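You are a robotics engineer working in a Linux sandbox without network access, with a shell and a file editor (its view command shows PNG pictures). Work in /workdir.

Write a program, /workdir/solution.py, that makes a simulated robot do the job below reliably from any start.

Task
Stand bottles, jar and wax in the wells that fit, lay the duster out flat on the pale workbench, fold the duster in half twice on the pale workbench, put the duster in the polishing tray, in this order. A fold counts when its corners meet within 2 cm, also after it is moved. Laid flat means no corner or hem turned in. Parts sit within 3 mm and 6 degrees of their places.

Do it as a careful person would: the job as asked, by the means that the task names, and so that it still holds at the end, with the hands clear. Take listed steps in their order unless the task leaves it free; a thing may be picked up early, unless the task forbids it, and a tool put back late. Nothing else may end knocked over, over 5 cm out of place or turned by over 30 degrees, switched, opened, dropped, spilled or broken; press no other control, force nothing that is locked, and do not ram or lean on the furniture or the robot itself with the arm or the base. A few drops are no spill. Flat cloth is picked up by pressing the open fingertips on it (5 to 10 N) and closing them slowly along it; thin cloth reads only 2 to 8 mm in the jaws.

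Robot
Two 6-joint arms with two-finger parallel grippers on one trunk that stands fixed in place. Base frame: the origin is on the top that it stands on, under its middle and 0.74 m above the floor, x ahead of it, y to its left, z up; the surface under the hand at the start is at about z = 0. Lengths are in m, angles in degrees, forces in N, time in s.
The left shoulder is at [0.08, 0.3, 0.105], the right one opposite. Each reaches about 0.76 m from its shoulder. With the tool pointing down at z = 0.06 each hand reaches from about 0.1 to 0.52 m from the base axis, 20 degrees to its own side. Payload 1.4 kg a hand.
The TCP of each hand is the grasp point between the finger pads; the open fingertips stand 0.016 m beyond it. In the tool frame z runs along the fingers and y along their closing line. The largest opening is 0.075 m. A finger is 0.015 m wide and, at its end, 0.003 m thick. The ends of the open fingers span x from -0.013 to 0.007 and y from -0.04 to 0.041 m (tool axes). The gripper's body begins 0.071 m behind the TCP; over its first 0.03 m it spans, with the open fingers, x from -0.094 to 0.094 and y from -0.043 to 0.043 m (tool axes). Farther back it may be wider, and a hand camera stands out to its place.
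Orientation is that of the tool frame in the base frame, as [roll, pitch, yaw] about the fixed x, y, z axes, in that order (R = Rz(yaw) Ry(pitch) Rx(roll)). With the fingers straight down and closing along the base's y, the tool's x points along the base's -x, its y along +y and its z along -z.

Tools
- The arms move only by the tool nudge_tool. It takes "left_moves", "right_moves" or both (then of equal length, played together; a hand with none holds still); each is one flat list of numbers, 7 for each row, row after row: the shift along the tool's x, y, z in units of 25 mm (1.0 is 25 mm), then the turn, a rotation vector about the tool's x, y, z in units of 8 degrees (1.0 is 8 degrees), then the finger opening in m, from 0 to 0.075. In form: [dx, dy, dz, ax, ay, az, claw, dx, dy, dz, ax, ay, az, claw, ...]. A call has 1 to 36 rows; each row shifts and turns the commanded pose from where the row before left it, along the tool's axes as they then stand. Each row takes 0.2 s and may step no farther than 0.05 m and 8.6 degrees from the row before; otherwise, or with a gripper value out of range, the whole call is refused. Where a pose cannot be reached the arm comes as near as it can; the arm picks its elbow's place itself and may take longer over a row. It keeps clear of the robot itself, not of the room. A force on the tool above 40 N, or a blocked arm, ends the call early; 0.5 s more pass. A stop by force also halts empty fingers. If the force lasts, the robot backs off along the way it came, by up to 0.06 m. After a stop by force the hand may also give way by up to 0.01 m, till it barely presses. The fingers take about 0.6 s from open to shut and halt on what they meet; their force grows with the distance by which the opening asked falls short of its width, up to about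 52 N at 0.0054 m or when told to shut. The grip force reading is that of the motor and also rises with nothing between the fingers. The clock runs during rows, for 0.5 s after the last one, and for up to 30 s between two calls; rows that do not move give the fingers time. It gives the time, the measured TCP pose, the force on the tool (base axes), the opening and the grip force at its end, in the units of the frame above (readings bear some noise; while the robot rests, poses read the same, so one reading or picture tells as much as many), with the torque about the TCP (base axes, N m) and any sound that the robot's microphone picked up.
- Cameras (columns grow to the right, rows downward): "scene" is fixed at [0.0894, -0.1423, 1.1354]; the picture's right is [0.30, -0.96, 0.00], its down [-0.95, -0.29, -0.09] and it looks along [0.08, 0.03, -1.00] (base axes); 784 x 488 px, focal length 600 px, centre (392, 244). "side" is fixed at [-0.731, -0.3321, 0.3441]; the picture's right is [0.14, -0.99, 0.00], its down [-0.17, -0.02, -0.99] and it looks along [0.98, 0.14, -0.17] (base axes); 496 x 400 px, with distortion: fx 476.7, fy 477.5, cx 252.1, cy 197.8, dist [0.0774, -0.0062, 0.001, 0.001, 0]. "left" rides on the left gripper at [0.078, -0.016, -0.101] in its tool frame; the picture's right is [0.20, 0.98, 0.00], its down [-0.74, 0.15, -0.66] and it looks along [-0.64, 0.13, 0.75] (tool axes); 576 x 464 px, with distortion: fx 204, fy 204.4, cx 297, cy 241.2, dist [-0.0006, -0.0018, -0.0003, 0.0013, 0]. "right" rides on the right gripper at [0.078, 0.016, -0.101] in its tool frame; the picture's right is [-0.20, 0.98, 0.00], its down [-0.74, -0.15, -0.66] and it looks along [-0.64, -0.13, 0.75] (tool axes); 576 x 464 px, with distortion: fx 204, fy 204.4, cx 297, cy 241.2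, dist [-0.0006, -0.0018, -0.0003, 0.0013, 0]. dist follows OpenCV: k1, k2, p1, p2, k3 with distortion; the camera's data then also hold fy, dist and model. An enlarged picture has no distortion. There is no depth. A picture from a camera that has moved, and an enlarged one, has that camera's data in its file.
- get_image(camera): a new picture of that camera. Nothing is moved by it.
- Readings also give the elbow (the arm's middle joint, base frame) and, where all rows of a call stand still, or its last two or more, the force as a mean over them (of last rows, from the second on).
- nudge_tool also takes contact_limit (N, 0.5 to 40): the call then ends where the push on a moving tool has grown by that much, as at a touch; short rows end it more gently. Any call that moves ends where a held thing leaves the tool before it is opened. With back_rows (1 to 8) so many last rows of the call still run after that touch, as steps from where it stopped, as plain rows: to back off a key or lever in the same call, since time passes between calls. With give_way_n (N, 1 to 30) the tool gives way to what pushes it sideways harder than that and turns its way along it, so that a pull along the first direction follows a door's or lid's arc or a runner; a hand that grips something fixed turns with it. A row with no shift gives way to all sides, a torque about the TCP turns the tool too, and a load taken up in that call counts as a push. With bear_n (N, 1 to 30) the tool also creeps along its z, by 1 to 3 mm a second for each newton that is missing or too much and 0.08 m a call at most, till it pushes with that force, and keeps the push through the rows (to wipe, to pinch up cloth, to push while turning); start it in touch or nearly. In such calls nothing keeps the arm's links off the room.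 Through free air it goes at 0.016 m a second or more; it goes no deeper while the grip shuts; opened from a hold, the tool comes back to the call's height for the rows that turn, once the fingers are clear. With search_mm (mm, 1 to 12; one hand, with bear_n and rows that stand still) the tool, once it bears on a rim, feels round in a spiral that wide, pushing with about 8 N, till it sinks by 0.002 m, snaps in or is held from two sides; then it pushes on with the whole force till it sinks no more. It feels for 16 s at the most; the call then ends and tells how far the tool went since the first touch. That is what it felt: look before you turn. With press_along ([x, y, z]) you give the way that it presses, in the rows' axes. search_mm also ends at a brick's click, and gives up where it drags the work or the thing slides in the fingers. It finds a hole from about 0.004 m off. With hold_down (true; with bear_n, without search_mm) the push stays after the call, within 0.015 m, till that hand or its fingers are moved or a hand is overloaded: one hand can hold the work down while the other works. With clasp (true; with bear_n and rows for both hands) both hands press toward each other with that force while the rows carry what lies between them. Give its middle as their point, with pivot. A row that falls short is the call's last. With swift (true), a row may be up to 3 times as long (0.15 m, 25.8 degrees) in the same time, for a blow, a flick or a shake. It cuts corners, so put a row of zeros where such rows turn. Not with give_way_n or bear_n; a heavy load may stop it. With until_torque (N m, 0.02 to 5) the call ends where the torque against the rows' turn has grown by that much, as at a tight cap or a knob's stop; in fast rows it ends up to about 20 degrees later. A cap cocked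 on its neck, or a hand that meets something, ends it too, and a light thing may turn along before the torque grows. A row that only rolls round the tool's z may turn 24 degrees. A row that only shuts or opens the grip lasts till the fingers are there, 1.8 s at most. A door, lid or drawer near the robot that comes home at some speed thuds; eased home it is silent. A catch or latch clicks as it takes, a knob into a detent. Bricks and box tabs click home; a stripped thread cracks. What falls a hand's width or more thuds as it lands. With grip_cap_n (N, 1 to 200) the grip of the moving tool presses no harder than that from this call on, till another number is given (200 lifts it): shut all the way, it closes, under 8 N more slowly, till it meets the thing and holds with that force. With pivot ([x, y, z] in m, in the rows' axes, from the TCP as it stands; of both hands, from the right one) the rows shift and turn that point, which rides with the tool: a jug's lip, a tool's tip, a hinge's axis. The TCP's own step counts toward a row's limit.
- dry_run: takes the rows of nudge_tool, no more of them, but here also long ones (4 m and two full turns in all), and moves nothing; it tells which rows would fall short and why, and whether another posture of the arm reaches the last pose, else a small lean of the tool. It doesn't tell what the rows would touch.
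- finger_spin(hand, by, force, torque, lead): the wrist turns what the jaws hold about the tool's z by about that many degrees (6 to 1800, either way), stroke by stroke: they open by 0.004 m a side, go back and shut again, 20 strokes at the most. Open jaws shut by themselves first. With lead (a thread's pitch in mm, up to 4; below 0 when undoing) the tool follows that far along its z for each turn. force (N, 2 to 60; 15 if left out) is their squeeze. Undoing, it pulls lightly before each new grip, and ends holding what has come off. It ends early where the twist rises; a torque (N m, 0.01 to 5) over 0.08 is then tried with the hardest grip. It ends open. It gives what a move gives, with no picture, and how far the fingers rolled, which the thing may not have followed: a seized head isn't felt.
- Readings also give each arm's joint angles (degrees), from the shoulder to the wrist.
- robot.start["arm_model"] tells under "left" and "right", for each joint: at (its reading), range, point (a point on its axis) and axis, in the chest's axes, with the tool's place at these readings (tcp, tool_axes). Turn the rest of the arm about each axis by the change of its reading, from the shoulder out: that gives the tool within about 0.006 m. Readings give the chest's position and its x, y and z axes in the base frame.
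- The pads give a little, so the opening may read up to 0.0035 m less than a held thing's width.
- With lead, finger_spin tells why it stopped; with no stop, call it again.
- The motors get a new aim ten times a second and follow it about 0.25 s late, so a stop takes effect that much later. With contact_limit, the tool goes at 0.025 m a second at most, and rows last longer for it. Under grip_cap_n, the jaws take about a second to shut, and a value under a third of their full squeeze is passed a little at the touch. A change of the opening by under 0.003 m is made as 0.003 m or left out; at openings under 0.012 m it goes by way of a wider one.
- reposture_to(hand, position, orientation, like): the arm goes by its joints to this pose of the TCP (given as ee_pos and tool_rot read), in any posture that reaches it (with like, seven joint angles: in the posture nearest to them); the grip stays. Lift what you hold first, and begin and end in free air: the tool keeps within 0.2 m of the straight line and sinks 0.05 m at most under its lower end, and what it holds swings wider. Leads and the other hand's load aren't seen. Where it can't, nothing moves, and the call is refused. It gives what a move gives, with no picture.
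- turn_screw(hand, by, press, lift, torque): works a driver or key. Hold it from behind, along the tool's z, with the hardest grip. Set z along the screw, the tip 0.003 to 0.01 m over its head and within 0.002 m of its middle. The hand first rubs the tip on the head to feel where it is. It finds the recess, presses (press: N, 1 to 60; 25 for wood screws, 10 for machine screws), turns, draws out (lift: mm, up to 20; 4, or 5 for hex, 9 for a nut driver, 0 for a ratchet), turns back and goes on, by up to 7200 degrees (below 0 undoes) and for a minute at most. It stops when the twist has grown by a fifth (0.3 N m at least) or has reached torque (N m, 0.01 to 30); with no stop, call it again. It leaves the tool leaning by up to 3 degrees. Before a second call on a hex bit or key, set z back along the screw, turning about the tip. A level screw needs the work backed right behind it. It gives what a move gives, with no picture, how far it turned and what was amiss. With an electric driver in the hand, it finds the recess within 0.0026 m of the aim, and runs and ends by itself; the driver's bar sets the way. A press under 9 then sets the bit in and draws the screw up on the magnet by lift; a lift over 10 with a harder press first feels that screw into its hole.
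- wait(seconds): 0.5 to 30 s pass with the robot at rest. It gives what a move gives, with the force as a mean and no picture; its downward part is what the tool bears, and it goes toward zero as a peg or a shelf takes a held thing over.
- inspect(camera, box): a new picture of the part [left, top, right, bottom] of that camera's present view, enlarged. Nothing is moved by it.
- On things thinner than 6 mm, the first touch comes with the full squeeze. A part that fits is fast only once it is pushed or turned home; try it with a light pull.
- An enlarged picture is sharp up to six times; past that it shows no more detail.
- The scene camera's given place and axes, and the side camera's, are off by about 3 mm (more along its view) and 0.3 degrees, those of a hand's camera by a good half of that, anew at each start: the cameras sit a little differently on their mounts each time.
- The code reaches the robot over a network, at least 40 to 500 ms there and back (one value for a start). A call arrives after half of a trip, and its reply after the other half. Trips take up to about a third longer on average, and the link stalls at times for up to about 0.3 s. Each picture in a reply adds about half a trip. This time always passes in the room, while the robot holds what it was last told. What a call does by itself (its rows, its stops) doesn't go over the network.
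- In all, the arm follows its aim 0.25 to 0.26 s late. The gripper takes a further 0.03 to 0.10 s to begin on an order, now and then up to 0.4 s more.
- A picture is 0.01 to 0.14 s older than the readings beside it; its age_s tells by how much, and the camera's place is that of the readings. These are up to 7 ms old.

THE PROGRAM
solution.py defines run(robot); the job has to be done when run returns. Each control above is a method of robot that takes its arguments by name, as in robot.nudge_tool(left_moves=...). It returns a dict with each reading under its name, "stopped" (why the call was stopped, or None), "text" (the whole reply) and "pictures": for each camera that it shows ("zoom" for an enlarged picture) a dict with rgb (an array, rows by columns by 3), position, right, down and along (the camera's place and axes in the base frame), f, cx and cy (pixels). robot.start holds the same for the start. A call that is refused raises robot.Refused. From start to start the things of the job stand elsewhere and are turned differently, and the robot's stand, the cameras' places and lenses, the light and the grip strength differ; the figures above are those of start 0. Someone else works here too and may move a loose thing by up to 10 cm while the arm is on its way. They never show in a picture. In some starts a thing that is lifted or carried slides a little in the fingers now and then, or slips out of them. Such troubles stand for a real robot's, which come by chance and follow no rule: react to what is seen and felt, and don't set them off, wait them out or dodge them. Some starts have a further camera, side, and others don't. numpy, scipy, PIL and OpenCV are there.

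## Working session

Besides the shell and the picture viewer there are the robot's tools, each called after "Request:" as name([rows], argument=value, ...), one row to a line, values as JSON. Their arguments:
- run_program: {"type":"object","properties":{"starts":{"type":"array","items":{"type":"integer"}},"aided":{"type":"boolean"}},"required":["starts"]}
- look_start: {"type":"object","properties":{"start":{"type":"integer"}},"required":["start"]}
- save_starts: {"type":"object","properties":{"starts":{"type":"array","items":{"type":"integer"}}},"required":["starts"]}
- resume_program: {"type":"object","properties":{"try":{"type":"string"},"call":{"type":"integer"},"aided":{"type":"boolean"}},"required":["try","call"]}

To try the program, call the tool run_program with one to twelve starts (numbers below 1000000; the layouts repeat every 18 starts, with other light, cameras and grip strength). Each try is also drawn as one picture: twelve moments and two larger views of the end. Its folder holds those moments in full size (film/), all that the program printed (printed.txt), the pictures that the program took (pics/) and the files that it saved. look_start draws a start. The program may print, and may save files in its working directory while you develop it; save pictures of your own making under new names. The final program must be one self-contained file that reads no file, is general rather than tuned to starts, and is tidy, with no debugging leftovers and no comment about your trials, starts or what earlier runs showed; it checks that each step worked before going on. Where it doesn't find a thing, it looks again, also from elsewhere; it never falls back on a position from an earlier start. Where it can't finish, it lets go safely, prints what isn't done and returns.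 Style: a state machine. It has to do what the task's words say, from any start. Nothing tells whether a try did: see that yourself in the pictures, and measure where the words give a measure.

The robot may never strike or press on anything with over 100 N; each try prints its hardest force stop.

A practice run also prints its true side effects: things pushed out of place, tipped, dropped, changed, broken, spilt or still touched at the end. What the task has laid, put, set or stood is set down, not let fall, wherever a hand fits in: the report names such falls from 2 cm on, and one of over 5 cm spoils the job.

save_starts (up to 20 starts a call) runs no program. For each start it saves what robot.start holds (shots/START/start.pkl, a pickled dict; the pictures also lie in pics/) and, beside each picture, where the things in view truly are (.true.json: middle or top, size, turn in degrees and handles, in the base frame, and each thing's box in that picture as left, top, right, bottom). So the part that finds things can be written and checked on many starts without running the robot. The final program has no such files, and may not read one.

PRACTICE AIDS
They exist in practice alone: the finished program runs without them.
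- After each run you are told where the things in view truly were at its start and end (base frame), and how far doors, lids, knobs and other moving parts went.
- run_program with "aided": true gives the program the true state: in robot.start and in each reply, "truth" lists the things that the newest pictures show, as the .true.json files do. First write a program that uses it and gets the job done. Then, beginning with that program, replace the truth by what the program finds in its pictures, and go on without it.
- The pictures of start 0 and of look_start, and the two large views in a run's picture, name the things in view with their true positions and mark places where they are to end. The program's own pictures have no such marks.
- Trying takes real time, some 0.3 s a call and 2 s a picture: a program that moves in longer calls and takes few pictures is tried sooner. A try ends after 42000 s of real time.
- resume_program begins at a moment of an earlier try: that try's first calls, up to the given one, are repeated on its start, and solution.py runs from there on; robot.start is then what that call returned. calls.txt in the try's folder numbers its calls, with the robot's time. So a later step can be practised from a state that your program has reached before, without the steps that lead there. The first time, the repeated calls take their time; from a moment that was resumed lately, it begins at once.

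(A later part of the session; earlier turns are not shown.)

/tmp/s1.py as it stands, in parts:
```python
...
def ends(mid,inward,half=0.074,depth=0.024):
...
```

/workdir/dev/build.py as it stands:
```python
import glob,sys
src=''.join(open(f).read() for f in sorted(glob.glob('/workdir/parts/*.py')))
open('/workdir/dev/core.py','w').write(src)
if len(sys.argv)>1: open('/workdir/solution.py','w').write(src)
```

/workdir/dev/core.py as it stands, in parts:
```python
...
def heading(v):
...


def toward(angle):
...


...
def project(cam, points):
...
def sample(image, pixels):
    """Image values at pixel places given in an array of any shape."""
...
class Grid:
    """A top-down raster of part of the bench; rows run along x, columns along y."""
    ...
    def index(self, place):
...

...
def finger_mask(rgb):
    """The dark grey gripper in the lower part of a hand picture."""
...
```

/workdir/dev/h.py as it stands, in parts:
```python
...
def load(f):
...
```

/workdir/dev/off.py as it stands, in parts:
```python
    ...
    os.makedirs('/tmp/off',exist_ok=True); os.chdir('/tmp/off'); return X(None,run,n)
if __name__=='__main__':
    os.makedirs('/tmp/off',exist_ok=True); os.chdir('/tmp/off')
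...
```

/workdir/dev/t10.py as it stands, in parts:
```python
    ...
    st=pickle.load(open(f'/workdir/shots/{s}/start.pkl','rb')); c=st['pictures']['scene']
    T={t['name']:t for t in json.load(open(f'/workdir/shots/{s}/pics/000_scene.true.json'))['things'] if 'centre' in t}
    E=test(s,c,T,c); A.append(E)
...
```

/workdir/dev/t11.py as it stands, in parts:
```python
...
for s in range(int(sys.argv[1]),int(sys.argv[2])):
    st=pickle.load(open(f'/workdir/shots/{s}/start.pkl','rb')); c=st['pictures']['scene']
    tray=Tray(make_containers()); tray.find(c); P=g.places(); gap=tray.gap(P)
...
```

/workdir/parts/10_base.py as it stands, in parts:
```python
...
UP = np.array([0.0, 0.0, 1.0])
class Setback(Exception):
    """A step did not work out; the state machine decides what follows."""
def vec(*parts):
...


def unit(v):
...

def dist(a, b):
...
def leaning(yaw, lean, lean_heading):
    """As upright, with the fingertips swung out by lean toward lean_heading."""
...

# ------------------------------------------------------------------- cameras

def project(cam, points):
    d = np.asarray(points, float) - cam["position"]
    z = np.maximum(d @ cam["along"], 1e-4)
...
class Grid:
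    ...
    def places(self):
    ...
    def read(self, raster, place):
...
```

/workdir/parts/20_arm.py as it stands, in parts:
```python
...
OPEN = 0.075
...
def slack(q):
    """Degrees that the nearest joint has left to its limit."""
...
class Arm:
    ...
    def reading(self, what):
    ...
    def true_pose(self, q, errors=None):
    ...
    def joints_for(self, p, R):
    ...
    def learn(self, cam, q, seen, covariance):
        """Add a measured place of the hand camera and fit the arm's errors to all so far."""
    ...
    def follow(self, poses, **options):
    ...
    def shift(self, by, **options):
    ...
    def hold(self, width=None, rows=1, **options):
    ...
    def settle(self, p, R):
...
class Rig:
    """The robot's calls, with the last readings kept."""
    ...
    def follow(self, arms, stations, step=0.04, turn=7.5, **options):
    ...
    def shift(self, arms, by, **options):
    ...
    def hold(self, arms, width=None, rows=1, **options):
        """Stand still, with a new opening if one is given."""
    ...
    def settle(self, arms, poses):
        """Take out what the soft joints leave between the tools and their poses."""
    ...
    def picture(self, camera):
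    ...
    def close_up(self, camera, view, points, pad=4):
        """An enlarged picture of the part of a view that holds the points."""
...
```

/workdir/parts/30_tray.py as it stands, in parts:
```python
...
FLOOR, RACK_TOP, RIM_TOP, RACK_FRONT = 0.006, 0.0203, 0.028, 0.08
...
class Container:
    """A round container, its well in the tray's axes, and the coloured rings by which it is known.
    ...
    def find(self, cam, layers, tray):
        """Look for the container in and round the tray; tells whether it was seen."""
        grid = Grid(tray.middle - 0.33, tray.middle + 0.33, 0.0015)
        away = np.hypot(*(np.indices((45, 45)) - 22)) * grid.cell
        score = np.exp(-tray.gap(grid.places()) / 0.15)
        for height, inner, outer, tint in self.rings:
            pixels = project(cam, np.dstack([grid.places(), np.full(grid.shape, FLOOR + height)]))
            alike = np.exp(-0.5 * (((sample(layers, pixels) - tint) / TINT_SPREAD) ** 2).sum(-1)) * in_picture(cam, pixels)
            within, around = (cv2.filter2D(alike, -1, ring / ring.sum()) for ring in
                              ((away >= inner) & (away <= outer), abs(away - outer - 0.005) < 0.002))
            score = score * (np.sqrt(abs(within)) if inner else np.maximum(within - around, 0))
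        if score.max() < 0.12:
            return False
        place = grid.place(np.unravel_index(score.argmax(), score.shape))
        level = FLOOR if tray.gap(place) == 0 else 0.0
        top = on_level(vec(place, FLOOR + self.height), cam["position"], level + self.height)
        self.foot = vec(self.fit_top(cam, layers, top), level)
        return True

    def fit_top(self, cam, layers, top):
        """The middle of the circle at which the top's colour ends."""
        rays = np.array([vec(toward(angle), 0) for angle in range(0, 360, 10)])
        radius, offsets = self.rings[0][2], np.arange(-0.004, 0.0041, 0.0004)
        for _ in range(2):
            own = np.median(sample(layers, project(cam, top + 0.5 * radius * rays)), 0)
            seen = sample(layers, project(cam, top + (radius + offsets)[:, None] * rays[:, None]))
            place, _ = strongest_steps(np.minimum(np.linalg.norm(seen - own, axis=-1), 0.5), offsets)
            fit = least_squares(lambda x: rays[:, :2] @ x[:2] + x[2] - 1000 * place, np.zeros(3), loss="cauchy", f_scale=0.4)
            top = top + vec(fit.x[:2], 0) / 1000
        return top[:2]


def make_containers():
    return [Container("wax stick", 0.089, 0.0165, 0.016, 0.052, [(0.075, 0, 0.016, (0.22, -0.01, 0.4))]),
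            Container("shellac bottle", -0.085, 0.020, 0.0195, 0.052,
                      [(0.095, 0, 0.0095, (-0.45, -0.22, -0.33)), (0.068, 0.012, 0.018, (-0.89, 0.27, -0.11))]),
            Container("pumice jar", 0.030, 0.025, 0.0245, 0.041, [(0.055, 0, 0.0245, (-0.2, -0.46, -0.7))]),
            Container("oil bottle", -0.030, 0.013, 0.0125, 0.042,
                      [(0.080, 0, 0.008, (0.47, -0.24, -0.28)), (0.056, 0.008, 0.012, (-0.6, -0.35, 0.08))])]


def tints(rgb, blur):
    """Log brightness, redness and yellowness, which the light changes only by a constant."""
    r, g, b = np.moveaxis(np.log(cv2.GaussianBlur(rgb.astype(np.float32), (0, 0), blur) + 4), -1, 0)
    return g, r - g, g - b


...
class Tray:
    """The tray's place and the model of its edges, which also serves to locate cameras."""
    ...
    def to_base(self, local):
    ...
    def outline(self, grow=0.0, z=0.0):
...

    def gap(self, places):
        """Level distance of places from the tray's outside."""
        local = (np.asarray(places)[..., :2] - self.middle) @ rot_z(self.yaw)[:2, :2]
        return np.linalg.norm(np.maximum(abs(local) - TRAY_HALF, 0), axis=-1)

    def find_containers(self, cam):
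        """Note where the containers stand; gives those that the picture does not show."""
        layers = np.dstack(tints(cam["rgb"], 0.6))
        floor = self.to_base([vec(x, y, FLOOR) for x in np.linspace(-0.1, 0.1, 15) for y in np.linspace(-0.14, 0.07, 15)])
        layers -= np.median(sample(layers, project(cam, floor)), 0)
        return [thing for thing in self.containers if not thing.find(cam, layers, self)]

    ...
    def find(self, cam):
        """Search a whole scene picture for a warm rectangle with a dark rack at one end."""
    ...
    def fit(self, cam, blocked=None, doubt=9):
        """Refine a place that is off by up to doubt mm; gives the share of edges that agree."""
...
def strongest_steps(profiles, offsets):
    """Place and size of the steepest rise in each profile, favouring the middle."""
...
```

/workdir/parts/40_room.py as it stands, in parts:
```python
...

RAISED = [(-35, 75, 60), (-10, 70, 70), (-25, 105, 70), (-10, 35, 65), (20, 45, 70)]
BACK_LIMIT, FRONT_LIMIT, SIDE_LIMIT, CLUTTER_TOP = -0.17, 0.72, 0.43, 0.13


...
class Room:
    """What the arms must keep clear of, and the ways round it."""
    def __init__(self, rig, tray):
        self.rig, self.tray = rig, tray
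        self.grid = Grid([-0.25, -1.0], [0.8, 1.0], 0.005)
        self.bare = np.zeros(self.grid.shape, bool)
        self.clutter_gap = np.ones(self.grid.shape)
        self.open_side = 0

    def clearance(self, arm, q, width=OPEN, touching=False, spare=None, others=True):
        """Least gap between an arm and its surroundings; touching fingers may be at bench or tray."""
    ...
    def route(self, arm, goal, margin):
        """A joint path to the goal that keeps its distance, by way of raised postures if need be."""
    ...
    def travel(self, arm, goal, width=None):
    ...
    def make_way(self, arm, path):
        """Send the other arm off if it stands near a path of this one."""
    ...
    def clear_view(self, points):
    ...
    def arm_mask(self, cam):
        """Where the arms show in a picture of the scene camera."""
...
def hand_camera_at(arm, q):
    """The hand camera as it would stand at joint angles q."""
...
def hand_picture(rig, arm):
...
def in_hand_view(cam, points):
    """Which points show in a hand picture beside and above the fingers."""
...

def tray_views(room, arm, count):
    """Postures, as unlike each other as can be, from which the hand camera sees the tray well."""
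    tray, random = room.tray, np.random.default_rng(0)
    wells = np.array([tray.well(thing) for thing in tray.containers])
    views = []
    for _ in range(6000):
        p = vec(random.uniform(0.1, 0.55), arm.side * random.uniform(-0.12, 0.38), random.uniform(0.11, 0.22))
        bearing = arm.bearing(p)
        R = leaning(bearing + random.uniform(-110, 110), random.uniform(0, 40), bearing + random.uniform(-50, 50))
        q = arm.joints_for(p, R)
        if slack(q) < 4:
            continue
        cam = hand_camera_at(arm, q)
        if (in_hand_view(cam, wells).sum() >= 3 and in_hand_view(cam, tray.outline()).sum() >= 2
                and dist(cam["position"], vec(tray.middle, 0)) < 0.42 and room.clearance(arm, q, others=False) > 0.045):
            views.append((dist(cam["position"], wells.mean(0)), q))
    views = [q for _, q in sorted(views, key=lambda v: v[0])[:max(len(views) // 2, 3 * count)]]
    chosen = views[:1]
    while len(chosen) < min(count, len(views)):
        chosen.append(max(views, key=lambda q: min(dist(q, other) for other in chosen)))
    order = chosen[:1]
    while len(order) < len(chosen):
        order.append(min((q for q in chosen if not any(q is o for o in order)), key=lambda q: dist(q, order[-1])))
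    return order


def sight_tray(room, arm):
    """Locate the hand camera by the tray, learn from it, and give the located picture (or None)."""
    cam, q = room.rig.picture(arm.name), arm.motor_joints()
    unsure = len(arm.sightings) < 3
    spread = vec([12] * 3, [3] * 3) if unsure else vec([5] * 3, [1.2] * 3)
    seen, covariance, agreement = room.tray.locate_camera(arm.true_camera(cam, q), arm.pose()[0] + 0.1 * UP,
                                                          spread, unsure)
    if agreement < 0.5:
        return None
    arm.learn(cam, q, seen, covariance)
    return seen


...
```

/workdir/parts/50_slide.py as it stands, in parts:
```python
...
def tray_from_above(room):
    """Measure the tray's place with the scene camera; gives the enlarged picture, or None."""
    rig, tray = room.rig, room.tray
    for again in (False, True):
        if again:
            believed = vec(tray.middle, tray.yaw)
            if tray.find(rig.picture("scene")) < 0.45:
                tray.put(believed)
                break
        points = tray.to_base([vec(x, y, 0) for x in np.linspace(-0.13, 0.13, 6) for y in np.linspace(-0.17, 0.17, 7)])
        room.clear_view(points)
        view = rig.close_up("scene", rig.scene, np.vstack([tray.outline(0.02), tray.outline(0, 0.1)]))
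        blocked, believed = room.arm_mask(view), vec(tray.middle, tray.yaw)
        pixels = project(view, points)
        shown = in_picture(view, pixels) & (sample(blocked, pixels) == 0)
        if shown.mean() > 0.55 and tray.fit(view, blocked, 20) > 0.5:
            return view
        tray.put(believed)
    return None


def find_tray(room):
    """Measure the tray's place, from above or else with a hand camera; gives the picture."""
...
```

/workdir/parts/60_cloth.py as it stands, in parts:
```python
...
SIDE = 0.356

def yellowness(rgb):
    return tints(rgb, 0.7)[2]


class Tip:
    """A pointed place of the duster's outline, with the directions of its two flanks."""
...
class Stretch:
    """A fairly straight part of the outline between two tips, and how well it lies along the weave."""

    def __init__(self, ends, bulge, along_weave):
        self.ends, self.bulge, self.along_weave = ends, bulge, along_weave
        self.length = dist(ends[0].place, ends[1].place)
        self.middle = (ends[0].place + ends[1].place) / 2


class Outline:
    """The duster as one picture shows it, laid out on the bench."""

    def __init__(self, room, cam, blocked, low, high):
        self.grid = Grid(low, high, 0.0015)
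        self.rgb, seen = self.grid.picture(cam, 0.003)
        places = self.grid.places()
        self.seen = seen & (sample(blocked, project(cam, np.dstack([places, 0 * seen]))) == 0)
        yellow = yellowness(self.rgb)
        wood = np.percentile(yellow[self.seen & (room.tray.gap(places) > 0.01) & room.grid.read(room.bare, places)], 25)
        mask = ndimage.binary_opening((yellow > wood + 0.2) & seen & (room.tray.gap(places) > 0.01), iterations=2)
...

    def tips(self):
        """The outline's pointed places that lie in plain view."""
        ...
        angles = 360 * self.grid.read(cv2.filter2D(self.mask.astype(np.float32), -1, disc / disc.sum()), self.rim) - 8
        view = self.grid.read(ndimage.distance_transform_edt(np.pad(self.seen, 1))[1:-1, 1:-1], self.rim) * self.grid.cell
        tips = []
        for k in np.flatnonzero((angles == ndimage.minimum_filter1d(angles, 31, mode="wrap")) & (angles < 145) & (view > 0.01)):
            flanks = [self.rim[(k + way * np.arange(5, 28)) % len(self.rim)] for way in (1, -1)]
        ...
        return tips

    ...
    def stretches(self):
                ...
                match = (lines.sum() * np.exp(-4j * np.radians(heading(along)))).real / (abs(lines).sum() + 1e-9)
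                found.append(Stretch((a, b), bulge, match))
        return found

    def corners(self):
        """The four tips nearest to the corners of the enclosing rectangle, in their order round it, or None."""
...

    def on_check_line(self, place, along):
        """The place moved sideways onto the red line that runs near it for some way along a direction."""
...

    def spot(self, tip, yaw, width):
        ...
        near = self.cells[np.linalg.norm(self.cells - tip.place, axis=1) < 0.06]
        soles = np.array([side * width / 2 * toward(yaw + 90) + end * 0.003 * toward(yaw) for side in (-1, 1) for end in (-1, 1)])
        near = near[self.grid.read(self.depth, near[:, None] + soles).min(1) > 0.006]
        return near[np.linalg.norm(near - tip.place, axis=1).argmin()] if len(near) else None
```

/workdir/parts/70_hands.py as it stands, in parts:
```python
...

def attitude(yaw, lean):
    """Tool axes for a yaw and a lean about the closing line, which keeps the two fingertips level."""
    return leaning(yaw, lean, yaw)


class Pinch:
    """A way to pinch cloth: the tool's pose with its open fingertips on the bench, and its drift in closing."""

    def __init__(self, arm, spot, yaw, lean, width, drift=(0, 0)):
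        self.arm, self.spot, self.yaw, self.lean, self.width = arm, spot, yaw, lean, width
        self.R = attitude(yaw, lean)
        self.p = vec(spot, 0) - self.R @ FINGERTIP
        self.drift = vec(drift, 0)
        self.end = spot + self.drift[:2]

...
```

View /workdir/view/m.png

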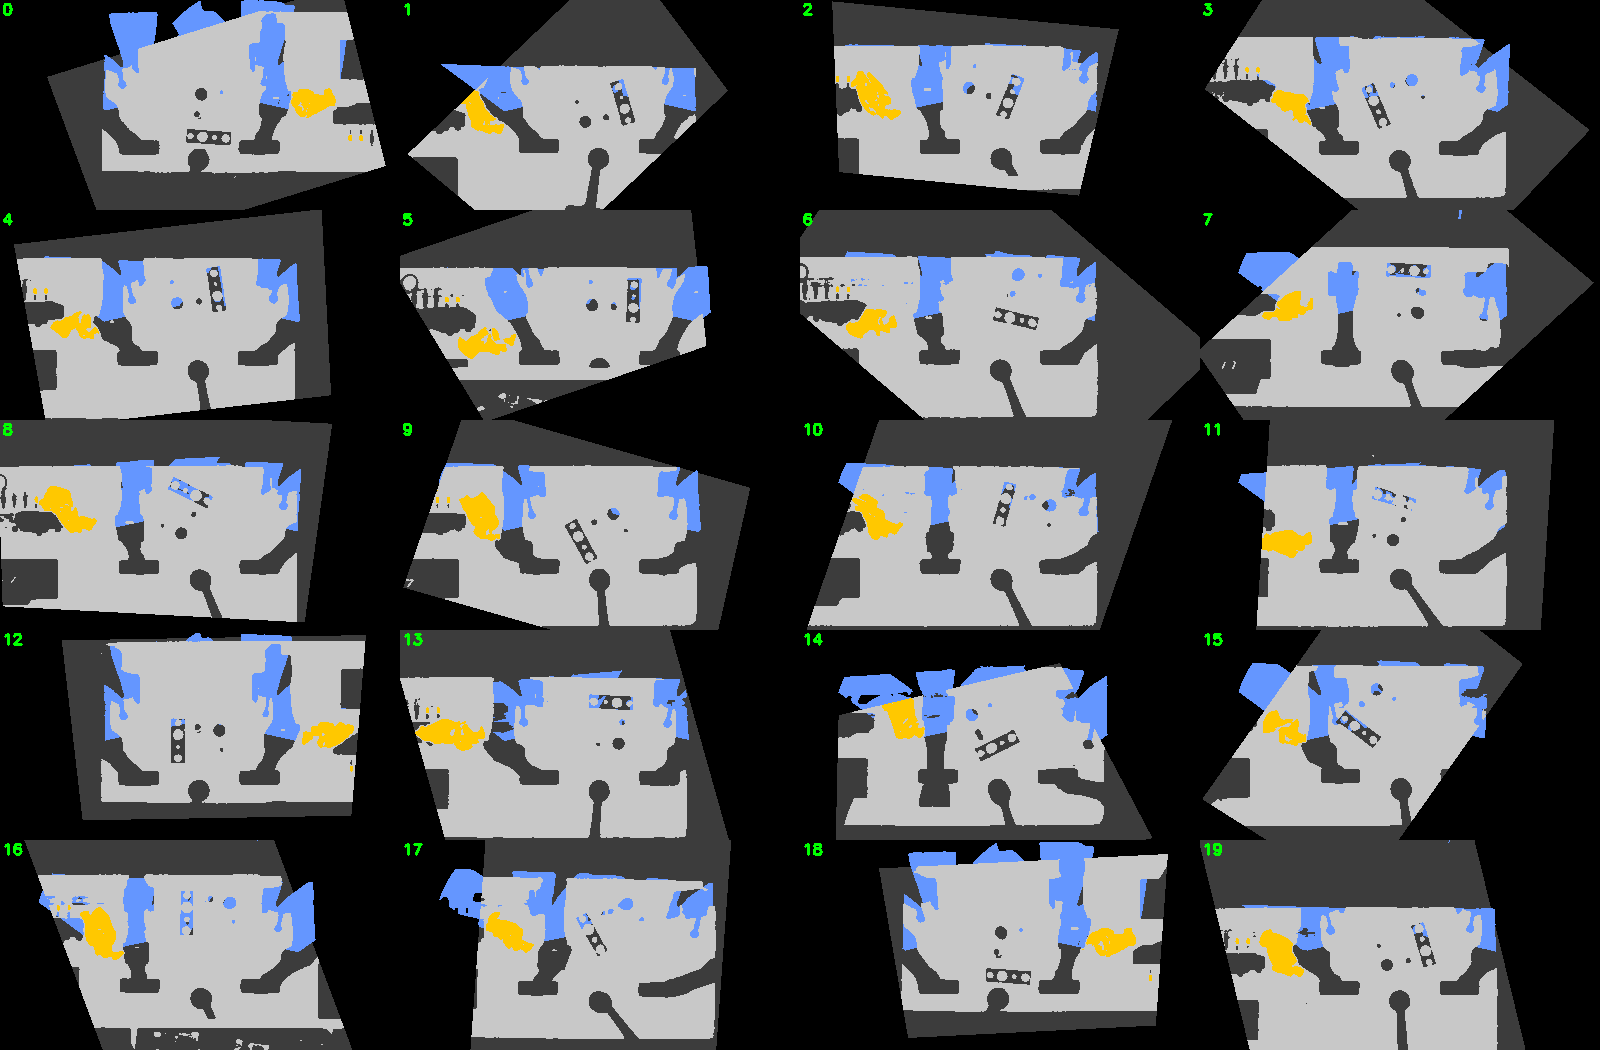

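```bash
cd /workdir; cp -r parts parts_old7; python3 - <<'E'
p='parts/40_room.py'; s=open(p).read()
s=s.replace('''RAISED = [(-35, 75, 60), (-10, 70, 70), (-25, 105, 70), (-10, 35, 65), (20, 45, 70)]
BACK_LIMIT, FRONT_LIMIT, SIDE_LIMIT, CLUTTER_TOP = -0.17, 0.72, 0.43, 0.13
''','''RAISED = [(-35, 75, 60), (-10, 70, 70), (-25, 105, 70), (-10, 35, 65), (20, 45, 70), (-30, 50, 60)]
BACK_LIMIT, FRONT_LIMIT, SIDE_LIMIT, CLUTTER_TOP = -0.17, 0.72, 0.43, 0.28


def yellower_than_wood(rgb, seen):
    """How much yellower each cell is than the bench: cloth is more so, grey things are less."""
    yellow, wood = tints(rgb, 0.7)[2], 0.3
    for window in (0.2, 0.1):
        wood = np.median(np.append(yellow[seen & (abs(yellow - wood) < window)], wood))
    return yellow - wood
''')
s=s.replace('''        self.open_side = 0

''','''        self.front, self.open_side = FRONT_LIMIT, 0

    def survey(self, cam):
        """Note what a picture shows of the bench: its bare parts, its front edge and the clutter at its sides."""
        rgb, seen = self.grid.picture(cam)
        x, y = np.moveaxis(self.grid.places(), -1, 0)
        seen &= np.hypot(x - cam["position"][0], y - cam["position"][1]) < 2.2 * cam["position"][2]
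        self.bare |= ndimage.binary_opening(seen & (yellower_than_wood(rgb, seen & (x < self.front)) > -0.085), iterations=2)
        self.front = float(np.percentile((x * self.bare).max(0)[abs(y[0]) < SIDE_LIMIT], 70))
        clutter = ~self.bare & (abs(y) > SIDE_LIMIT + 0.07) & (x < self.front - 0.03)
        self.clutter_gap = ndimage.distance_transform_edt(~ndimage.binary_opening(clutter)) * self.grid.cell

''')
s=s.replace('''def tray_views(room, arm, count):''','''def look_at(room, arm, points):
    """A picture of the points by a hand camera, from where it sees most of them and steeply."""
    random, views = np.random.default_rng(0), []
    for q in random.uniform([-110, -40, 30, 0, -70, -100], [110, 50, 120, 78, 70, 100], (3000, 6)):
        cam = hand_camera_at(arm, q)
        steepness = unit(cam["position"] - points.mean(0))[2]
        views.append((in_hand_view(cam, points).mean() + 0.5 * steepness, q))
    for _, q in sorted(views, key=lambda view: -view[0]):
        if arm.true_pose(q)[0][2] > 0.15 and room.clearance(arm, q, others=False) > 0.04:
            room.make_way(arm, [q])
            if room.route(arm, q, 0.02):
                room.travel(arm, q, OPEN)
                cam = hand_picture(room.rig, arm)
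                room.survey(cam)
                return cam
    raise Setback(f"the {arm.name} hand has nowhere to look from")


def tray_views(room, arm, count):''')
s=s.replace('''    arm.learn(cam, q, seen, covariance)
    return seen
''','''    arm.learn(cam, q, seen, covariance)
    room.survey(seen)
''').replace('''    """Locate the hand camera by the tray, learn from it, and give the located picture (or None)."""''','''    """Locate the hand camera by the tray, and learn from that."""''').replace('''    if agreement < 0.5:
        return None
    arm.learn(cam, q, seen, covariance)
    room.survey(seen)
''','''    if agreement > 0.5:
        arm.learn(cam, q, seen, covariance)
        room.survey(seen)
''')
open(p,'w').write(s)

p='parts/20_arm.py'; s=open(p).read()
open(p,'w').write(s)

p='parts/10_base.py'; s=open(p).read()
s=s.replace('''

# ------------------------------------------------------------------- cameras
''','''

def attitude(yaw, lean):
    """Tool axes for a yaw and a lean about the closing line, which keeps the two fingertips level."""
    return leaning(yaw, lean, yaw)


def patch(low, high, count=7):
    """Points spread over a rectangle of the bench."""
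    return np.array([vec(x, y, 0) for x in np.linspace(low[0], high[0], count) for y in np.linspace(low[1], high[1], count)])


# ------------------------------------------------------------------- cameras
''')
open(p,'w').write(s)

p='parts/30_tray.py'; s=open(p).read()
s=s.replace('''        self.foot = vec(self.fit_top(cam, layers, top), level)
''','''        self.foot = vec(self.fit_top(cam, layers, top)[0], level)
''').replace('''        """The middle of the circle at which the top's colour ends."""''','''        """The middle of the circle at which the top's colour ends, and the share of it that shows clearly."""''').replace('''            place, _ = strongest_steps(np.minimum(np.linalg.norm(seen''','''            place, size = strongest_steps(np.minimum(np.linalg.norm(seen''').replace('''        return top[:2]
''','''        return top[:2], float(((abs(fit.fun) < 1) & (size > 0.04)).mean())
''')
s=s.replace('''        floor = self.to_base([vec(x, y, FLOOR) for x in np.linspace(-0.1, 0.1, 15) for y in np.linspace(-0.14, 0.07, 15)])
''','''        floor = self.to_base(patch((-0.1, -0.14), (0.1, 0.07), 15) + FLOOR * UP)
''')
s=s.replace('''    def gap(self, places):
''','''    def seated(self, thing):
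        return dist(thing.foot, self.well(thing)) < 0.003

    def gap(self, places):
''')
open(p,'w').write(s)

p='parts/50_slide.py'; s=open(p).read()
s=s.replace("tray.to_base([vec(x, y, 0) for x in np.linspace(-0.13, 0.13, 6) for y in np.linspace(-0.17, 0.17, 7)])","tray.to_base(patch((-0.13, -0.17), (0.13, 0.17)))")
open(p,'w').write(s)
E
cat > parts/55_wells.py <<'E'

# ------------------------------------------------------ standing the containers

LOW_CARRY, HIGH_CARRY, GRIP_FORCE = 0.028, 0.115, 20


def find_containers(room):
    """Measure the places of the tray and the containers, looking wider and from elsewhere if need be."""
    rig, tray = room.rig, room.tray
    missing = set(tray.find_containers(find_tray(room)))
    if missing:
        around = patch(tray.middle - 0.25, tray.middle + 0.25)
        room.clear_view(around)
        missing &= set(tray.find_containers(rig.close_up("scene", rig.scene, around)))
    for arm in rig.arms:
        if missing and arm.calibrated:
            missing &= set(tray.find_containers(look_at(room, arm, tray.outline(0.05))))
    if missing:
        raise Setback("not seen standing: " + ", ".join(thing.name for thing in missing))


class Errand:
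    """The way on which one hand takes a container to its well: stops of the container's foot, and the hand's yaws."""

    def __init__(self, room, arm, thing, lean):
        self.room, self.arm, self.thing, self.lean = room, arm, thing, lean
        self.wide, self.loose = 2 * thing.radius + 0.018, 2 * thing.radius + 0.008
        self.clear = (thing.height - thing.grip_height + 0.034) * UP
        self.stops, self.yaws = [], (0, 0)

    def pose(self, foot, yaw):
        return foot + self.thing.grip_height * UP, attitude(yaw, self.lean)

    def ease(self, foot, yaw, width):
        """How freely the arm stands in a pose, from 1 down; it cannot below 0."""
        q = self.arm.joints_for(*self.pose(foot, yaw))
        if slack(q) < 3:
            return -1.0
        gap = self.room.clearance(self.arm, q, width, spare=self.thing, others=False)
        return min((slack(q) - 3) / 10, (gap - 0.002) / 0.015, 1.0)

    def yaws_at(self, foot, width):
        """The yaws with which the hand can go down round the container at a place, each with its ease."""
        bearing = self.arm.bearing(foot)
        eases = [(min(self.ease(foot + k * self.clear, yaw, width) for k in (0, 0.5, 1)), yaw)
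                 for yaw in bearing + np.arange(-105, 106, 7.5)]
        return sorted(((ease - abs(yaw - bearing) / 500, yaw) for ease, yaw in eases if ease > 0), reverse=True)

    def course(self):
        """Foot places and yaws, a short way apart, from stop to stop."""
        feet = [a + (b - a) * t for a, b in zip(self.stops, self.stops[1:])
                for t in np.linspace(0, 1, 2 + int(dist(a, b) / 0.015))[1:]]
        return list(zip(feet, np.linspace(*self.yaws, len(feet))))

    def free(self):
        """Whether hand and container pass all else on their course."""
        tray, thing = self.room.tray, self.thing
        others = [t for t in tray.containers if t is not thing]
        course = self.course()
        return (all(foot[2] > t.foot[2] + t.height + 0.01 or dist(foot[:2], t.foot[:2]) > t.radius + thing.radius + 0.012
                    for foot, _ in course for t in others)
                and all(self.ease(foot, yaw, 2 * thing.radius) > 0 for foot, yaw in course))

    def plan(self, height):
        """Choose stops and yaws for carrying at a height; gives the ease of the way, or None."""
        tray, thing = self.room.tray, self.thing
        start, goal = thing.foot, tray.well(thing)
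        level = max(FLOOR + height, RIM_TOP + 0.014 if tray.gap(start) > 0 else 0)
        takes, puts = self.yaws_at(start, self.wide), self.yaws_at(goal, self.loose)
        pairs = sorted(itertools.product(takes[:8], puts[:8]), key=lambda p: abs(p[0][1] - p[1][1]) / 300 - p[0][0] - p[1][0])
        detours = [[]] + [[place] for place in tray.to_base(patch((-0.08, -0.05), (0.08, 0.05), 3))]
        for (take, put), detour in itertools.product(pairs[:12:3], detours):
            self.stops, self.yaws = [vec(place[:2], level) for place in (start, *detour, goal)], (take[1], put[1])
            if self.free():
                return min(take[0], put[0])
        return None

    def take(self):
        arm, thing = self.arm, self.thing
        p, R = self.pose(thing.foot, self.yaws[0])
        self.room.travel(arm, arm.joints_for(p + self.clear, R), self.wide)
        arm.settle(p + self.clear, R)
        cam = hand_picture(self.room.rig, arm)
        place, shown = thing.fit_top(cam, np.dstack(tints(cam["rgb"], 0.6)), thing.foot + thing.height * UP)
        if shown < 0.35 or dist(place, thing.foot[:2]) > 0.005:
            raise Setback(f"the {thing.name} is not where it was")
        if arm.follow([(p, R)], step=0.015, contact_limit=10):
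            raise Setback(f"the fingers met something at the {thing.name}")
        arm.settle(p, R)
        arm.hold(0.0, 3, grip_cap_n=GRIP_FORCE)
        self.check_grip()

    def check_grip(self):
        self.arm.holding = abs(self.arm.reading("width") + 0.0015 - 2 * self.thing.radius) < 0.005
        if not self.arm.holding:
            raise Setback(f"the {self.thing.name} is not in the fingers")

    def carry(self, course):
        stopped = self.arm.follow([self.pose(*stop) for stop in course], step=0.02)
        self.check_grip()
        if stopped:
            raise Setback(f"the {self.thing.name} met something")

    def insert(self):
        """Lower the container into its well, feeling for it if it bears on the rim; tells whether it went in."""
        arm, well = self.arm, self.room.tray.well(self.thing)
        p, R = self.pose(well, self.yaws[1])
        down = (R.T @ -UP).tolist()
        arm.settle(p + 0.021 * UP, R)
        arm.follow([(p + 0.003 * UP, R)], step=0.005, contact_limit=8)
        for options in ({}, {"search_mm": 5}, {"search_mm": 8}):
            arm.hold(rows=5, bear_n=5, press_along=down, **options)
            if arm.pose()[0][2] < p[2] + 0.005:
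                return True
        return False

    def let_go(self):
        self.arm.hold(self.loose, 2, grip_cap_n=200)
        self.arm.holding = False
        self.arm.shift(self.clear, step=0.012)

    def run(self):
        """Take the container to its well; if it does not go in, stand it where it was."""
        arm, thing = self.arm, self.thing
        course = [(self.stops[0], self.yaws[0])] + self.course()
        try:
            self.take()
            self.carry(course)
            if not self.insert():
                self.carry(course[::-1])
                raise Setback(f"the {thing.name} did not go into its well")
        finally:
            if arm.holding and arm.pose()[0][2] > FLOOR + thing.grip_height + 0.005:
                arm.shift((thing.grip_height - arm.pose()[0][2]) * UP, step=0.005, contact_limit=8)
            self.let_go()


def next_errand(room):
    """The errand for a container that is not yet in its well: low and upright if any can be."""
    waiting = [thing for thing in room.tray.containers if not room.tray.seated(thing)]
    for height, thing in itertools.product((LOW_CARRY, HIGH_CARRY), waiting):
        options = []
        for lean, arm in itertools.product((0, 12, -12, 24, 36), room.rig.arms):
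            errand = Errand(room, arm, thing, lean)
            ease = errand.plan(height)
            if ease is not None:
                options.append((ease - abs(lean) / 60, errand))
                if ease > 0.6:
                    break
        if options:
            return max(options, key=lambda option: option[0])[1]
    raise Setback("no container can be taken to its well")
E
python3 - <<'E'
p='/workdir/parts/70_hands.py'; s=open(p).read()
s=s.replace('''def attitude(yaw, lean):
    """Tool axes for a yaw and a lean about the closing line, which keeps the two fingertips level."""
    return leaning(yaw, lean, yaw)


''','')
open(p,'w').write(s)
E
python3 dev/build.py; cat > dev/t12.py <<'E'
from h import *; from core import *
class S:
    def __init__(s,st): s.start=st
def setup(s):
    st=pickle.load(open(f'/workdir/shots/{s}/start.pkl','rb')); rig=Rig(S(st)); tray=Tray(make_containers()); room=Room(rig,tray)
    f=f'/tmp/tray{s}.pkl'
    if os.path.exists(f): tray.put(pickle.load(open(f,'rb')))
    else: tray.find(rig.scene); pickle.dump(vec(tray.middle,tray.yaw),open(f,'wb'))
    tray.find_containers(rig.scene); room.survey(rig.scene)
    T={t['name']:t for t in json.load(open(f'/workdir/shots/{s}/pics/000_scene.true.json'))['things'] if 'centre' in t}
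    room.open_side=1 if T['duster']['centre'][1]>0 else -1
    return rig,tray,room,T
if __name__=='__main__':
  for s in range(18):
    rig,tray,room,T=setup(s); out=[]; t0=time.time()
    try:
        for k in range(4):
            e=next_errand(room); out.append(f"{e.thing.name[:3]} {e.arm.name[0]} l{e.lean} h{e.stops[0][2]:.2f} n{len(e.stops)} e{min(e.ease(e.thing.foot,e.yaws[0],e.wide),e.ease(tray.well(e.thing),e.yaws[1],e.loose)):.1f}"); e.thing.foot=tray.well(e.thing)
    except Setback as x: out.append(str(x))
    print(s,'front %.2f'%room.front,' | '.join(out),'%.0fs'%(time.time()-t0))
E
python3 dev/t12.py
```

```text
0 front 0.69 wax l l12 h0.03 n2 e0.9 | she r l12 h0.03 n2 e0.9 | pum r l0 h0.03 n2 e0.1 | oil r l0 h0.03 n2 e0.1 2s
1 front 0.46 wax r l12 h0.03 n2 e0.9 | she r l12 h0.03 n2 e0.9 | pum r l0 h0.03 n2 e0.0 | oil r l24 h0.03 n2 e0.3 2s
2 front 0.57 wax l l12 h0.03 n2 e0.9 | she l l24 h0.03 n2 e0.9 | pum l l0 h0.03 n2 e0.1 | oil l l24 h0.03 n2 e0.3 2s
3 front 0.60 wax l l12 h0.03 n2 e0.9 | she l l12 h0.03 n2 e0.9 | pum l l24 h0.03 n2 e0.2 | oil r l12 h0.03 n2 e0.2 1s
4 front 0.56 wax l l24 h0.03 n2 e0.9 | she r l24 h0.03 n2 e0.9 | pum r l24 h0.03 n2 e0.2 | oil r l36 h0.03 n2 e0.4 2s
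5 front 0.51 wax r l12 h0.03 n2 e0.9 | she r l12 h0.03 n2 e0.9 | pum r l12 h0.03 n2 e0.1 | oil r l24 h0.03 n2 e0.2 1s
6 front 0.56 wax r l12 h0.03 n2 e0.9 | she r l12 h0.03 n2 e0.9 | pum r l12 h0.03 n2 e0.1 | oil r l12 h0.03 n2 e0.2 1s
7 front 0.61 wax r l24 h0.03 n2 e0.9 | she l l36 h0.03 n2 e1.0 | pum r l24 h0.03 n2 e0.2 | oil r l36 h0.03 n2 e0.3 1s
8 front 0.57 wax l l24 h0.03 n2 e0.9 | she l l24 h0.03 n2 e0.9 | pum l l12 h0.03 n2 e0.1 | oil l l24 h0.03 n2 e0.3 2s
9 front 0.57 wax l l12 h0.03 n2 e0.9 | she l l12 h0.03 n2 e0.9 | pum r l12 h0.03 n2 e0.1 | oil r l12 h0.03 n2 e0.2 2s
10 front 0.57 wax r l24 h0.03 n2 e0.9 | she r l12 h0.03 n2 e0.9 | pum r l12 h0.03 n2 e0.1 | oil r l12 h0.03 n2 e0.2 1s
11 front 0.57 wax l l24 h0.03 n3 e0.9 | she l l24 h0.03 n2 e0.9 | pum r l12 h0.03 n2 e0.1 | oil l l12 h0.03 n2 e0.2 2s
12 front 0.74 wax l l12 h0.03 n2 e0.9 | she l l12 h0.03 n2 e0.9 | pum l l12 h0.03 n2 e0.1 | oil l l12 h0.03 n2 e0.2 2s
13 front 0.56 wax r l12 h0.03 n2 e0.9 | she l l24 h0.03 n2 e0.9 | pum r l12 h0.03 n2 e0.1 | oil l l24 h0.03 n2 e0.3 2s
14 front 0.58 wax l l12 h0.03 n2 e0.9 | she l l24 h0.03 n2 e0.9 | pum l l0 h0.03 n2 e0.1 | oil l l24 h0.03 n2 e0.2 2s
15 front 0.61 wax l l12 h0.03 n2 e0.9 | she l l12 h0.03 n2 e0.9 | pum l l12 h0.03 n2 e0.1 | oil l l24 h0.03 n2 e0.3 1s
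16 front 0.62 wax l l24 h0.03 n2 e0.9 | she r l24 h0.03 n2 e0.9 | pum r l36 h0.03 n2 e0.3 | oil r l24 h0.03 n2 e0.3 1s
17 front 0.60 wax l l24 h0.03 n2 e0.9 | she l l24 h0.03 n2 e0.9 | pum r l12 h0.03 n2 e0.1 | oil r l12 h0.03 n2 e0.2 2s
```

```bash
cd /workdir; python3 - <<'E'
p='parts/30_tray.py'; s=open(p).read()
a=s.index('def make_containers'); b=s.index('def tints(')
s=s[:a]+'''def make_containers():
    return [Container("shellac bottle", -0.085, 0.020, 0.0195, 0.052,
                      [(0.095, 0, 0.0095, (-0.45, -0.22, -0.33)), (0.068, 0.012, 0.018, (-0.89, 0.27, -0.11))]),
            Container("pumice jar", 0.030, 0.025, 0.0245, 0.041, [(0.055, 0, 0.0245, (-0.2, -0.46, -0.7))]),
            Container("wax stick", 0.089, 0.0165, 0.016, 0.052, [(0.075, 0, 0.016, (0.22, -0.01, 0.4))]),
            Container("oil bottle", -0.030, 0.013, 0.0125, 0.046,
                      [(0.080, 0, 0.008, (0.47, -0.24, -0.28)), (0.056, 0.008, 0.012, (-0.6, -0.35, 0.08))])]


'''+s[b:]
open(p,'w').write(s)
E
python3 dev/build.py; python3 dev/t12.py; python3 - <<'E'
import json
print([[(round(t['top'][0]+0.39,3),t['yaw']) for t in json.load(open(f'/workdir/shots/{s}/pics/000_scene.true.json'))['things'] if t['name']=='pale workbench'] for s in range(18)])
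E
```

```text
0 front 0.69 she r l12 h0.03 n2 e0.9 | pum r l0 h0.03 n2 e0.1 | wax l l12 h0.03 n3 e0.9 | oil r l0 h0.03 n2 e0.4 2s
1 front 0.46 she r l12 h0.03 n2 e0.9 | pum r l0 h0.03 n2 e0.0 | wax r l12 h0.03 n3 e0.8 | oil r l24 h0.03 n2 e0.3 2s
2 front 0.57 she l l24 h0.03 n2 e0.9 | pum l l0 h0.03 n2 e0.1 | wax l l12 h0.03 n3 e0.8 | oil l l24 h0.03 n2 e0.3 1s
3 front 0.60 she l l12 h0.03 n2 e0.9 | pum l l24 h0.03 n2 e0.2 | wax l l12 h0.03 n3 e0.9 | oil r l24 h0.03 n2 e0.5 1s
4 front 0.56 she r l24 h0.03 n2 e0.9 | pum l l24 h0.03 n2 e0.2 | wax l l24 h0.03 n3 e0.8 | oil r l36 h0.03 n2 e0.4 1s
5 front 0.51 she r l12 h0.03 n2 e0.9 | pum r l12 h0.03 n2 e0.1 | wax r l12 h0.03 n3 e0.9 | oil r l24 h0.03 n2 e0.2 1s
6 front 0.56 she r l12 h0.03 n2 e0.9 | pum r l12 h0.03 n2 e0.1 | wax r l12 h0.03 n3 e0.9 | oil r l12 h0.03 n2 e0.5 1s
7 front 0.61 she l l36 h0.03 n2 e1.0 | pum r l24 h0.03 n2 e0.2 | wax r l24 h0.03 n3 e0.9 | oil r l36 h0.03 n2 e0.3 1s
8 front 0.57 she l l24 h0.03 n2 e0.9 | pum l l12 h0.03 n2 e0.1 | wax l l24 h0.03 n3 e0.9 | oil l l24 h0.03 n2 e0.4 1s
9 front 0.57 she l l12 h0.03 n2 e0.9 | pum l l12 h0.03 n2 e0.1 | wax l l12 h0.03 n3 e0.9 | oil r l12 h0.03 n2 e0.5 2s
10 front 0.57 she r l12 h0.03 n2 e0.9 | pum r l12 h0.03 n2 e0.1 | wax r l24 h0.03 n3 e0.9 | oil r l12 h0.03 n2 e0.5 1s
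11 front 0.57 she l l24 h0.03 n2 e0.9 | pum l l12 h0.03 n2 e0.1 | wax l l24 h0.03 n3 e0.9 | oil l l24 h0.03 n2 e0.5 2s
12 front 0.74 she l l12 h0.03 n2 e0.9 | pum l l12 h0.03 n2 e0.1 | wax l l12 h0.03 n3 e0.9 | oil l l12 h0.03 n2 e0.4 2s
13 front 0.56 she l l24 h0.03 n2 e0.9 | pum r l12 h0.03 n2 e0.1 | wax r l24 h0.03 n3 e0.9 | oil l l24 h0.03 n2 e0.5 2s
14 front 0.58 she l l24 h0.03 n2 e0.9 | pum l l0 h0.03 n2 e0.1 | wax l l12 h0.03 n3 e0.9 | oil l l24 h0.03 n2 e0.2 2s
15 front 0.61 she l l12 h0.03 n2 e0.9 | pum l l12 h0.03 n2 e0.1 | wax l l12 h0.03 n3 e0.8 | oil l l24 h0.03 n2 e0.5 1s
16 front 0.62 she r l24 h0.03 n2 e0.9 | pum r l36 h0.03 n2 e0.3 | wax l l24 h0.03 n3 e0.9 | oil r l24 h0.03 n2 e0.5 1s
17 front 0.60 she l l24 h0.03 n2 e0.9 | pum r l12 h0.03 n2 e0.1 | wax l l24 h0.03 n3 e0.9 | oil r l12 h0.03 n2 e0.5 2s
[[(0.73, 90.0)], [(0.45, -90.0)], [(0.55, -90.0)], [(0.6, -90.0)], [(0.55, -90.0)], [(0.5, -90.0)], [(0.55, -90.0)], [(0.6, -90.0)], [], [(0.55, -90.0)], [(0.55, -90.0)], [(0.55, -90.0)], [(0.73, 90.0)], [(0.55, -90.0)], [(0.6, -90.0)], [(0.6, -90.0)], [(0.6, -90.0)], [(0.6, -90.0)]]
```

```bash
cd /workdir; python3 - <<'E'
p='parts/55_wells.py'; s=open(p).read()
s=s.replace("gap = self.room.clearance(self.arm, q, width, spare=self.thing, others=False)","gap = self.room.clearance(self.arm, q, width, touching=True, spare=self.thing, others=False)")
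open(p,'w').write(s)
p='parts/40_room.py'; s=open(p).read()
s=s.replace("[abs(y[0]) < SIDE_LIMIT], 70))","[abs(y[0]) < SIDE_LIMIT], 70)) - 0.01")
s=s.replace("seen & (x < self.front)) > -0.085)","seen) > -0.085)")
open(p,'w').write(s)

p='parts/60_cloth.py'; s=open(p).read()
s=s.replace('''def yellowness(rgb):
    return tints(rgb, 0.7)[2]


''','')
a=s.index('    def __init__(self, room, cam, blocked, low, high):'); b=s.index('    def tips(self):')
s=s[:a]+'''    def __init__(self, cam, grid, searched, blocked, level=0.003):
        self.grid, places = grid, grid.places()
        self.rgb, seen = grid.picture(cam, level)
        self.seen = seen & (sample(blocked, project(cam, np.dstack([places, 0 * seen]))) == 0)
        cloth = (yellower_than_wood(self.rgb, self.seen) > 0.2) & seen & searched
        labels, _ = ndimage.label(ndimage.binary_opening(cloth, iterations=2))
        self.mask = ndimage.binary_fill_holes(labels == 1 + np.argmax(np.bincount(labels.ravel(), minlength=2)[1:]))
        self.share = self.mask.sum() * grid.cell ** 2 / SIDE ** 2
        if self.share < 0.015:
            raise Setback("the duster is not to be seen")
        contour = max(cv2.findContours(self.mask.astype(np.uint8), cv2.RETR_EXTERNAL, cv2.CHAIN_APPROX_NONE)[0], key=len)
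        self.rim = grid.place(contour[:, 0, ::-1])
        self.cells = places[self.mask]
        self.middle = self.cells.mean(0)
        self.depth = ndimage.distance_transform_edt(self.mask) * grid.cell
        self.in_view = grid.read(ndimage.binary_erosion(self.seen, iterations=int(0.008 / grid.cell)), self.rim)

'''+s[b:]
s=s.replace('''        view = self.grid.read(ndimage.distance_transform_edt(np.pad(self.seen, 1))[1:-1, 1:-1], self.rim) * self.grid.cell
''','').replace("& (angles < 145) & (view > 0.01)):","& (angles < 145) & self.in_view):")
s=s.replace('''    def __init__(self, ends, bulge, along_weave):
        self.ends, self.bulge, self.along_weave = ends, bulge, along_weave
''','''    def __init__(self, ends, outward, bulge, along_weave):
        self.ends, self.outward, self.bulge, self.along_weave = ends, outward, bulge, along_weave
''').replace('''        self.middle = (ends[0].place + ends[1].place) / 2
''','''        self.middle = (ends[0].place + ends[1].place) / 2
        self.merit = (min(self.length, 0.34) / 0.1 + 2 * along_weave - bulge / 0.02
                      - sum(abs(tip.angle - 90) for tip in ends) / 60 - max(self.length - 0.37, 0) / 0.03)
''').replace("found.append(Stretch((a, b), bulge, match))","found.append(Stretch((a, b), across * np.sign((a.place - self.middle) @ across), bulge, match))")
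a=s.index('    def corners(self):'); b=s.index('    def on_check_line')
s=s[:a]+s[b:]
s=s.replace("end * 0.003 * toward(yaw)","end * 0.005 * toward(yaw)").replace(".min(1) > 0.006]",".min(1) > 0.008]")
s+='''

class Sheet:
    """The four-sided figure that fits an outline best, and how far the outline strays from it."""

    def __init__(self, outline):
        rim = outline.rim
        centre, self.size, turn = cv2.minAreaRect(rim.astype(np.float32))
        corners = cv2.boxPoints((centre, self.size, turn)).astype(float)
        for _ in range(2):
            sides = []
            for a, b in zip(corners, np.roll(corners, -1, 0)):
                run, off = (rim - a) @ unit(b - a) / dist(a, b), (rim - a) @ toward(heading(b - a) + 90)
                near = rim[(run > 0.08) & (run < 0.92) & (abs(off) < 0.04)]
                line = cv2.fitLine((1000 * (near if len(near) > 10 else np.array([a, b]))).astype(np.float32), cv2.DIST_L1, 0, 0.01, 0.01)
                dx, dy, x, y = line.ravel()
                sides.append(vec(-dy, dx, (dy * x - dx * y) / 1000))
            crossings = np.cross(np.roll(sides, 1, 0), sides)
            corners = crossings[:, :2] / crossings[:, 2:]
        self.corners, following = corners, np.roll(corners, -1, 0)
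        self.lengths = np.linalg.norm(following - corners, axis=1)
        self.midpoints = (corners + following) / 2
        border = np.vstack([corners + (following - corners) * t for t in np.linspace(0, 1, 100)])
        gaps = np.linalg.norm(border[:, None] - rim, axis=2)
        self.stray = max(gaps.min(0).max(), gaps.min(1).max())
        self.whole = outline.in_view.all()

    def fits(self, long, short, under, over, stray):
        """Whether it is a rectangle of these sides, within so much under and over, and the outline keeps to it."""
        excess = np.sort(self.lengths) - [short, short, long, long]
        return bool(self.whole and excess.min() > -under and excess.max() < over and self.stray < stray)


def see_duster(room):
    """The duster's outline, enlarged from above; what the scene camera cannot show, a hand camera does."""
    rig, tray = room.rig, room.tray

    def outline(cam, blocked, low, high, cell):
        grid = Grid(low, high, cell)
        return Outline(cam, grid, (tray.gap(grid.places()) > 0.008) & (grid.places()[..., 0] < room.front + 0.03), blocked)

    def roughly(cam, blocked):
        room.survey(cam)
        try:
            return outline(cam, blocked, (-0.1, -0.9), (0.75, 0.9), 0.004)
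        except Setback:
            return None

    for arm in rig.arms:
        if arm.tip()[2] < 0.15 and not arm.holding:
            room.clear_view(room.duster_area)
    cam = rig.picture("scene")
    rough = roughly(cam, room.arm_mask(cam))
    for arm, y in itertools.product(sorted(rig.arms, key=lambda a: -a.side * room.open_side), (0.55, 0.1)):
        if rough is None:
            cam = look_at(room, arm, patch((0.1, arm.side * y - 0.2), (0.5, arm.side * y + 0.2)))
            rough = roughly(cam, finger_mask(cam["rgb"]))
    if rough is None:
        raise Setback("the duster is not to be seen")
    for _ in range(3):
        low, high = rough.rim.min(0) - 0.05, rough.rim.max(0) + 0.05
        room.duster_area = patch(low + 0.03, high - 0.03)
        room.clear_view(room.duster_area)
        cam = rig.close_up("scene", rig.scene, patch(low, high))
        rough = outline(cam, room.arm_mask(cam), low, high, 0.0015)
        if (rough.rim.min(0) > low + 0.01).all() and (rough.rim.max(0) < high - 0.01).all():
            break
    return rough
'''
open(p,'w').write(s)
E
```

```text
(no output)
```

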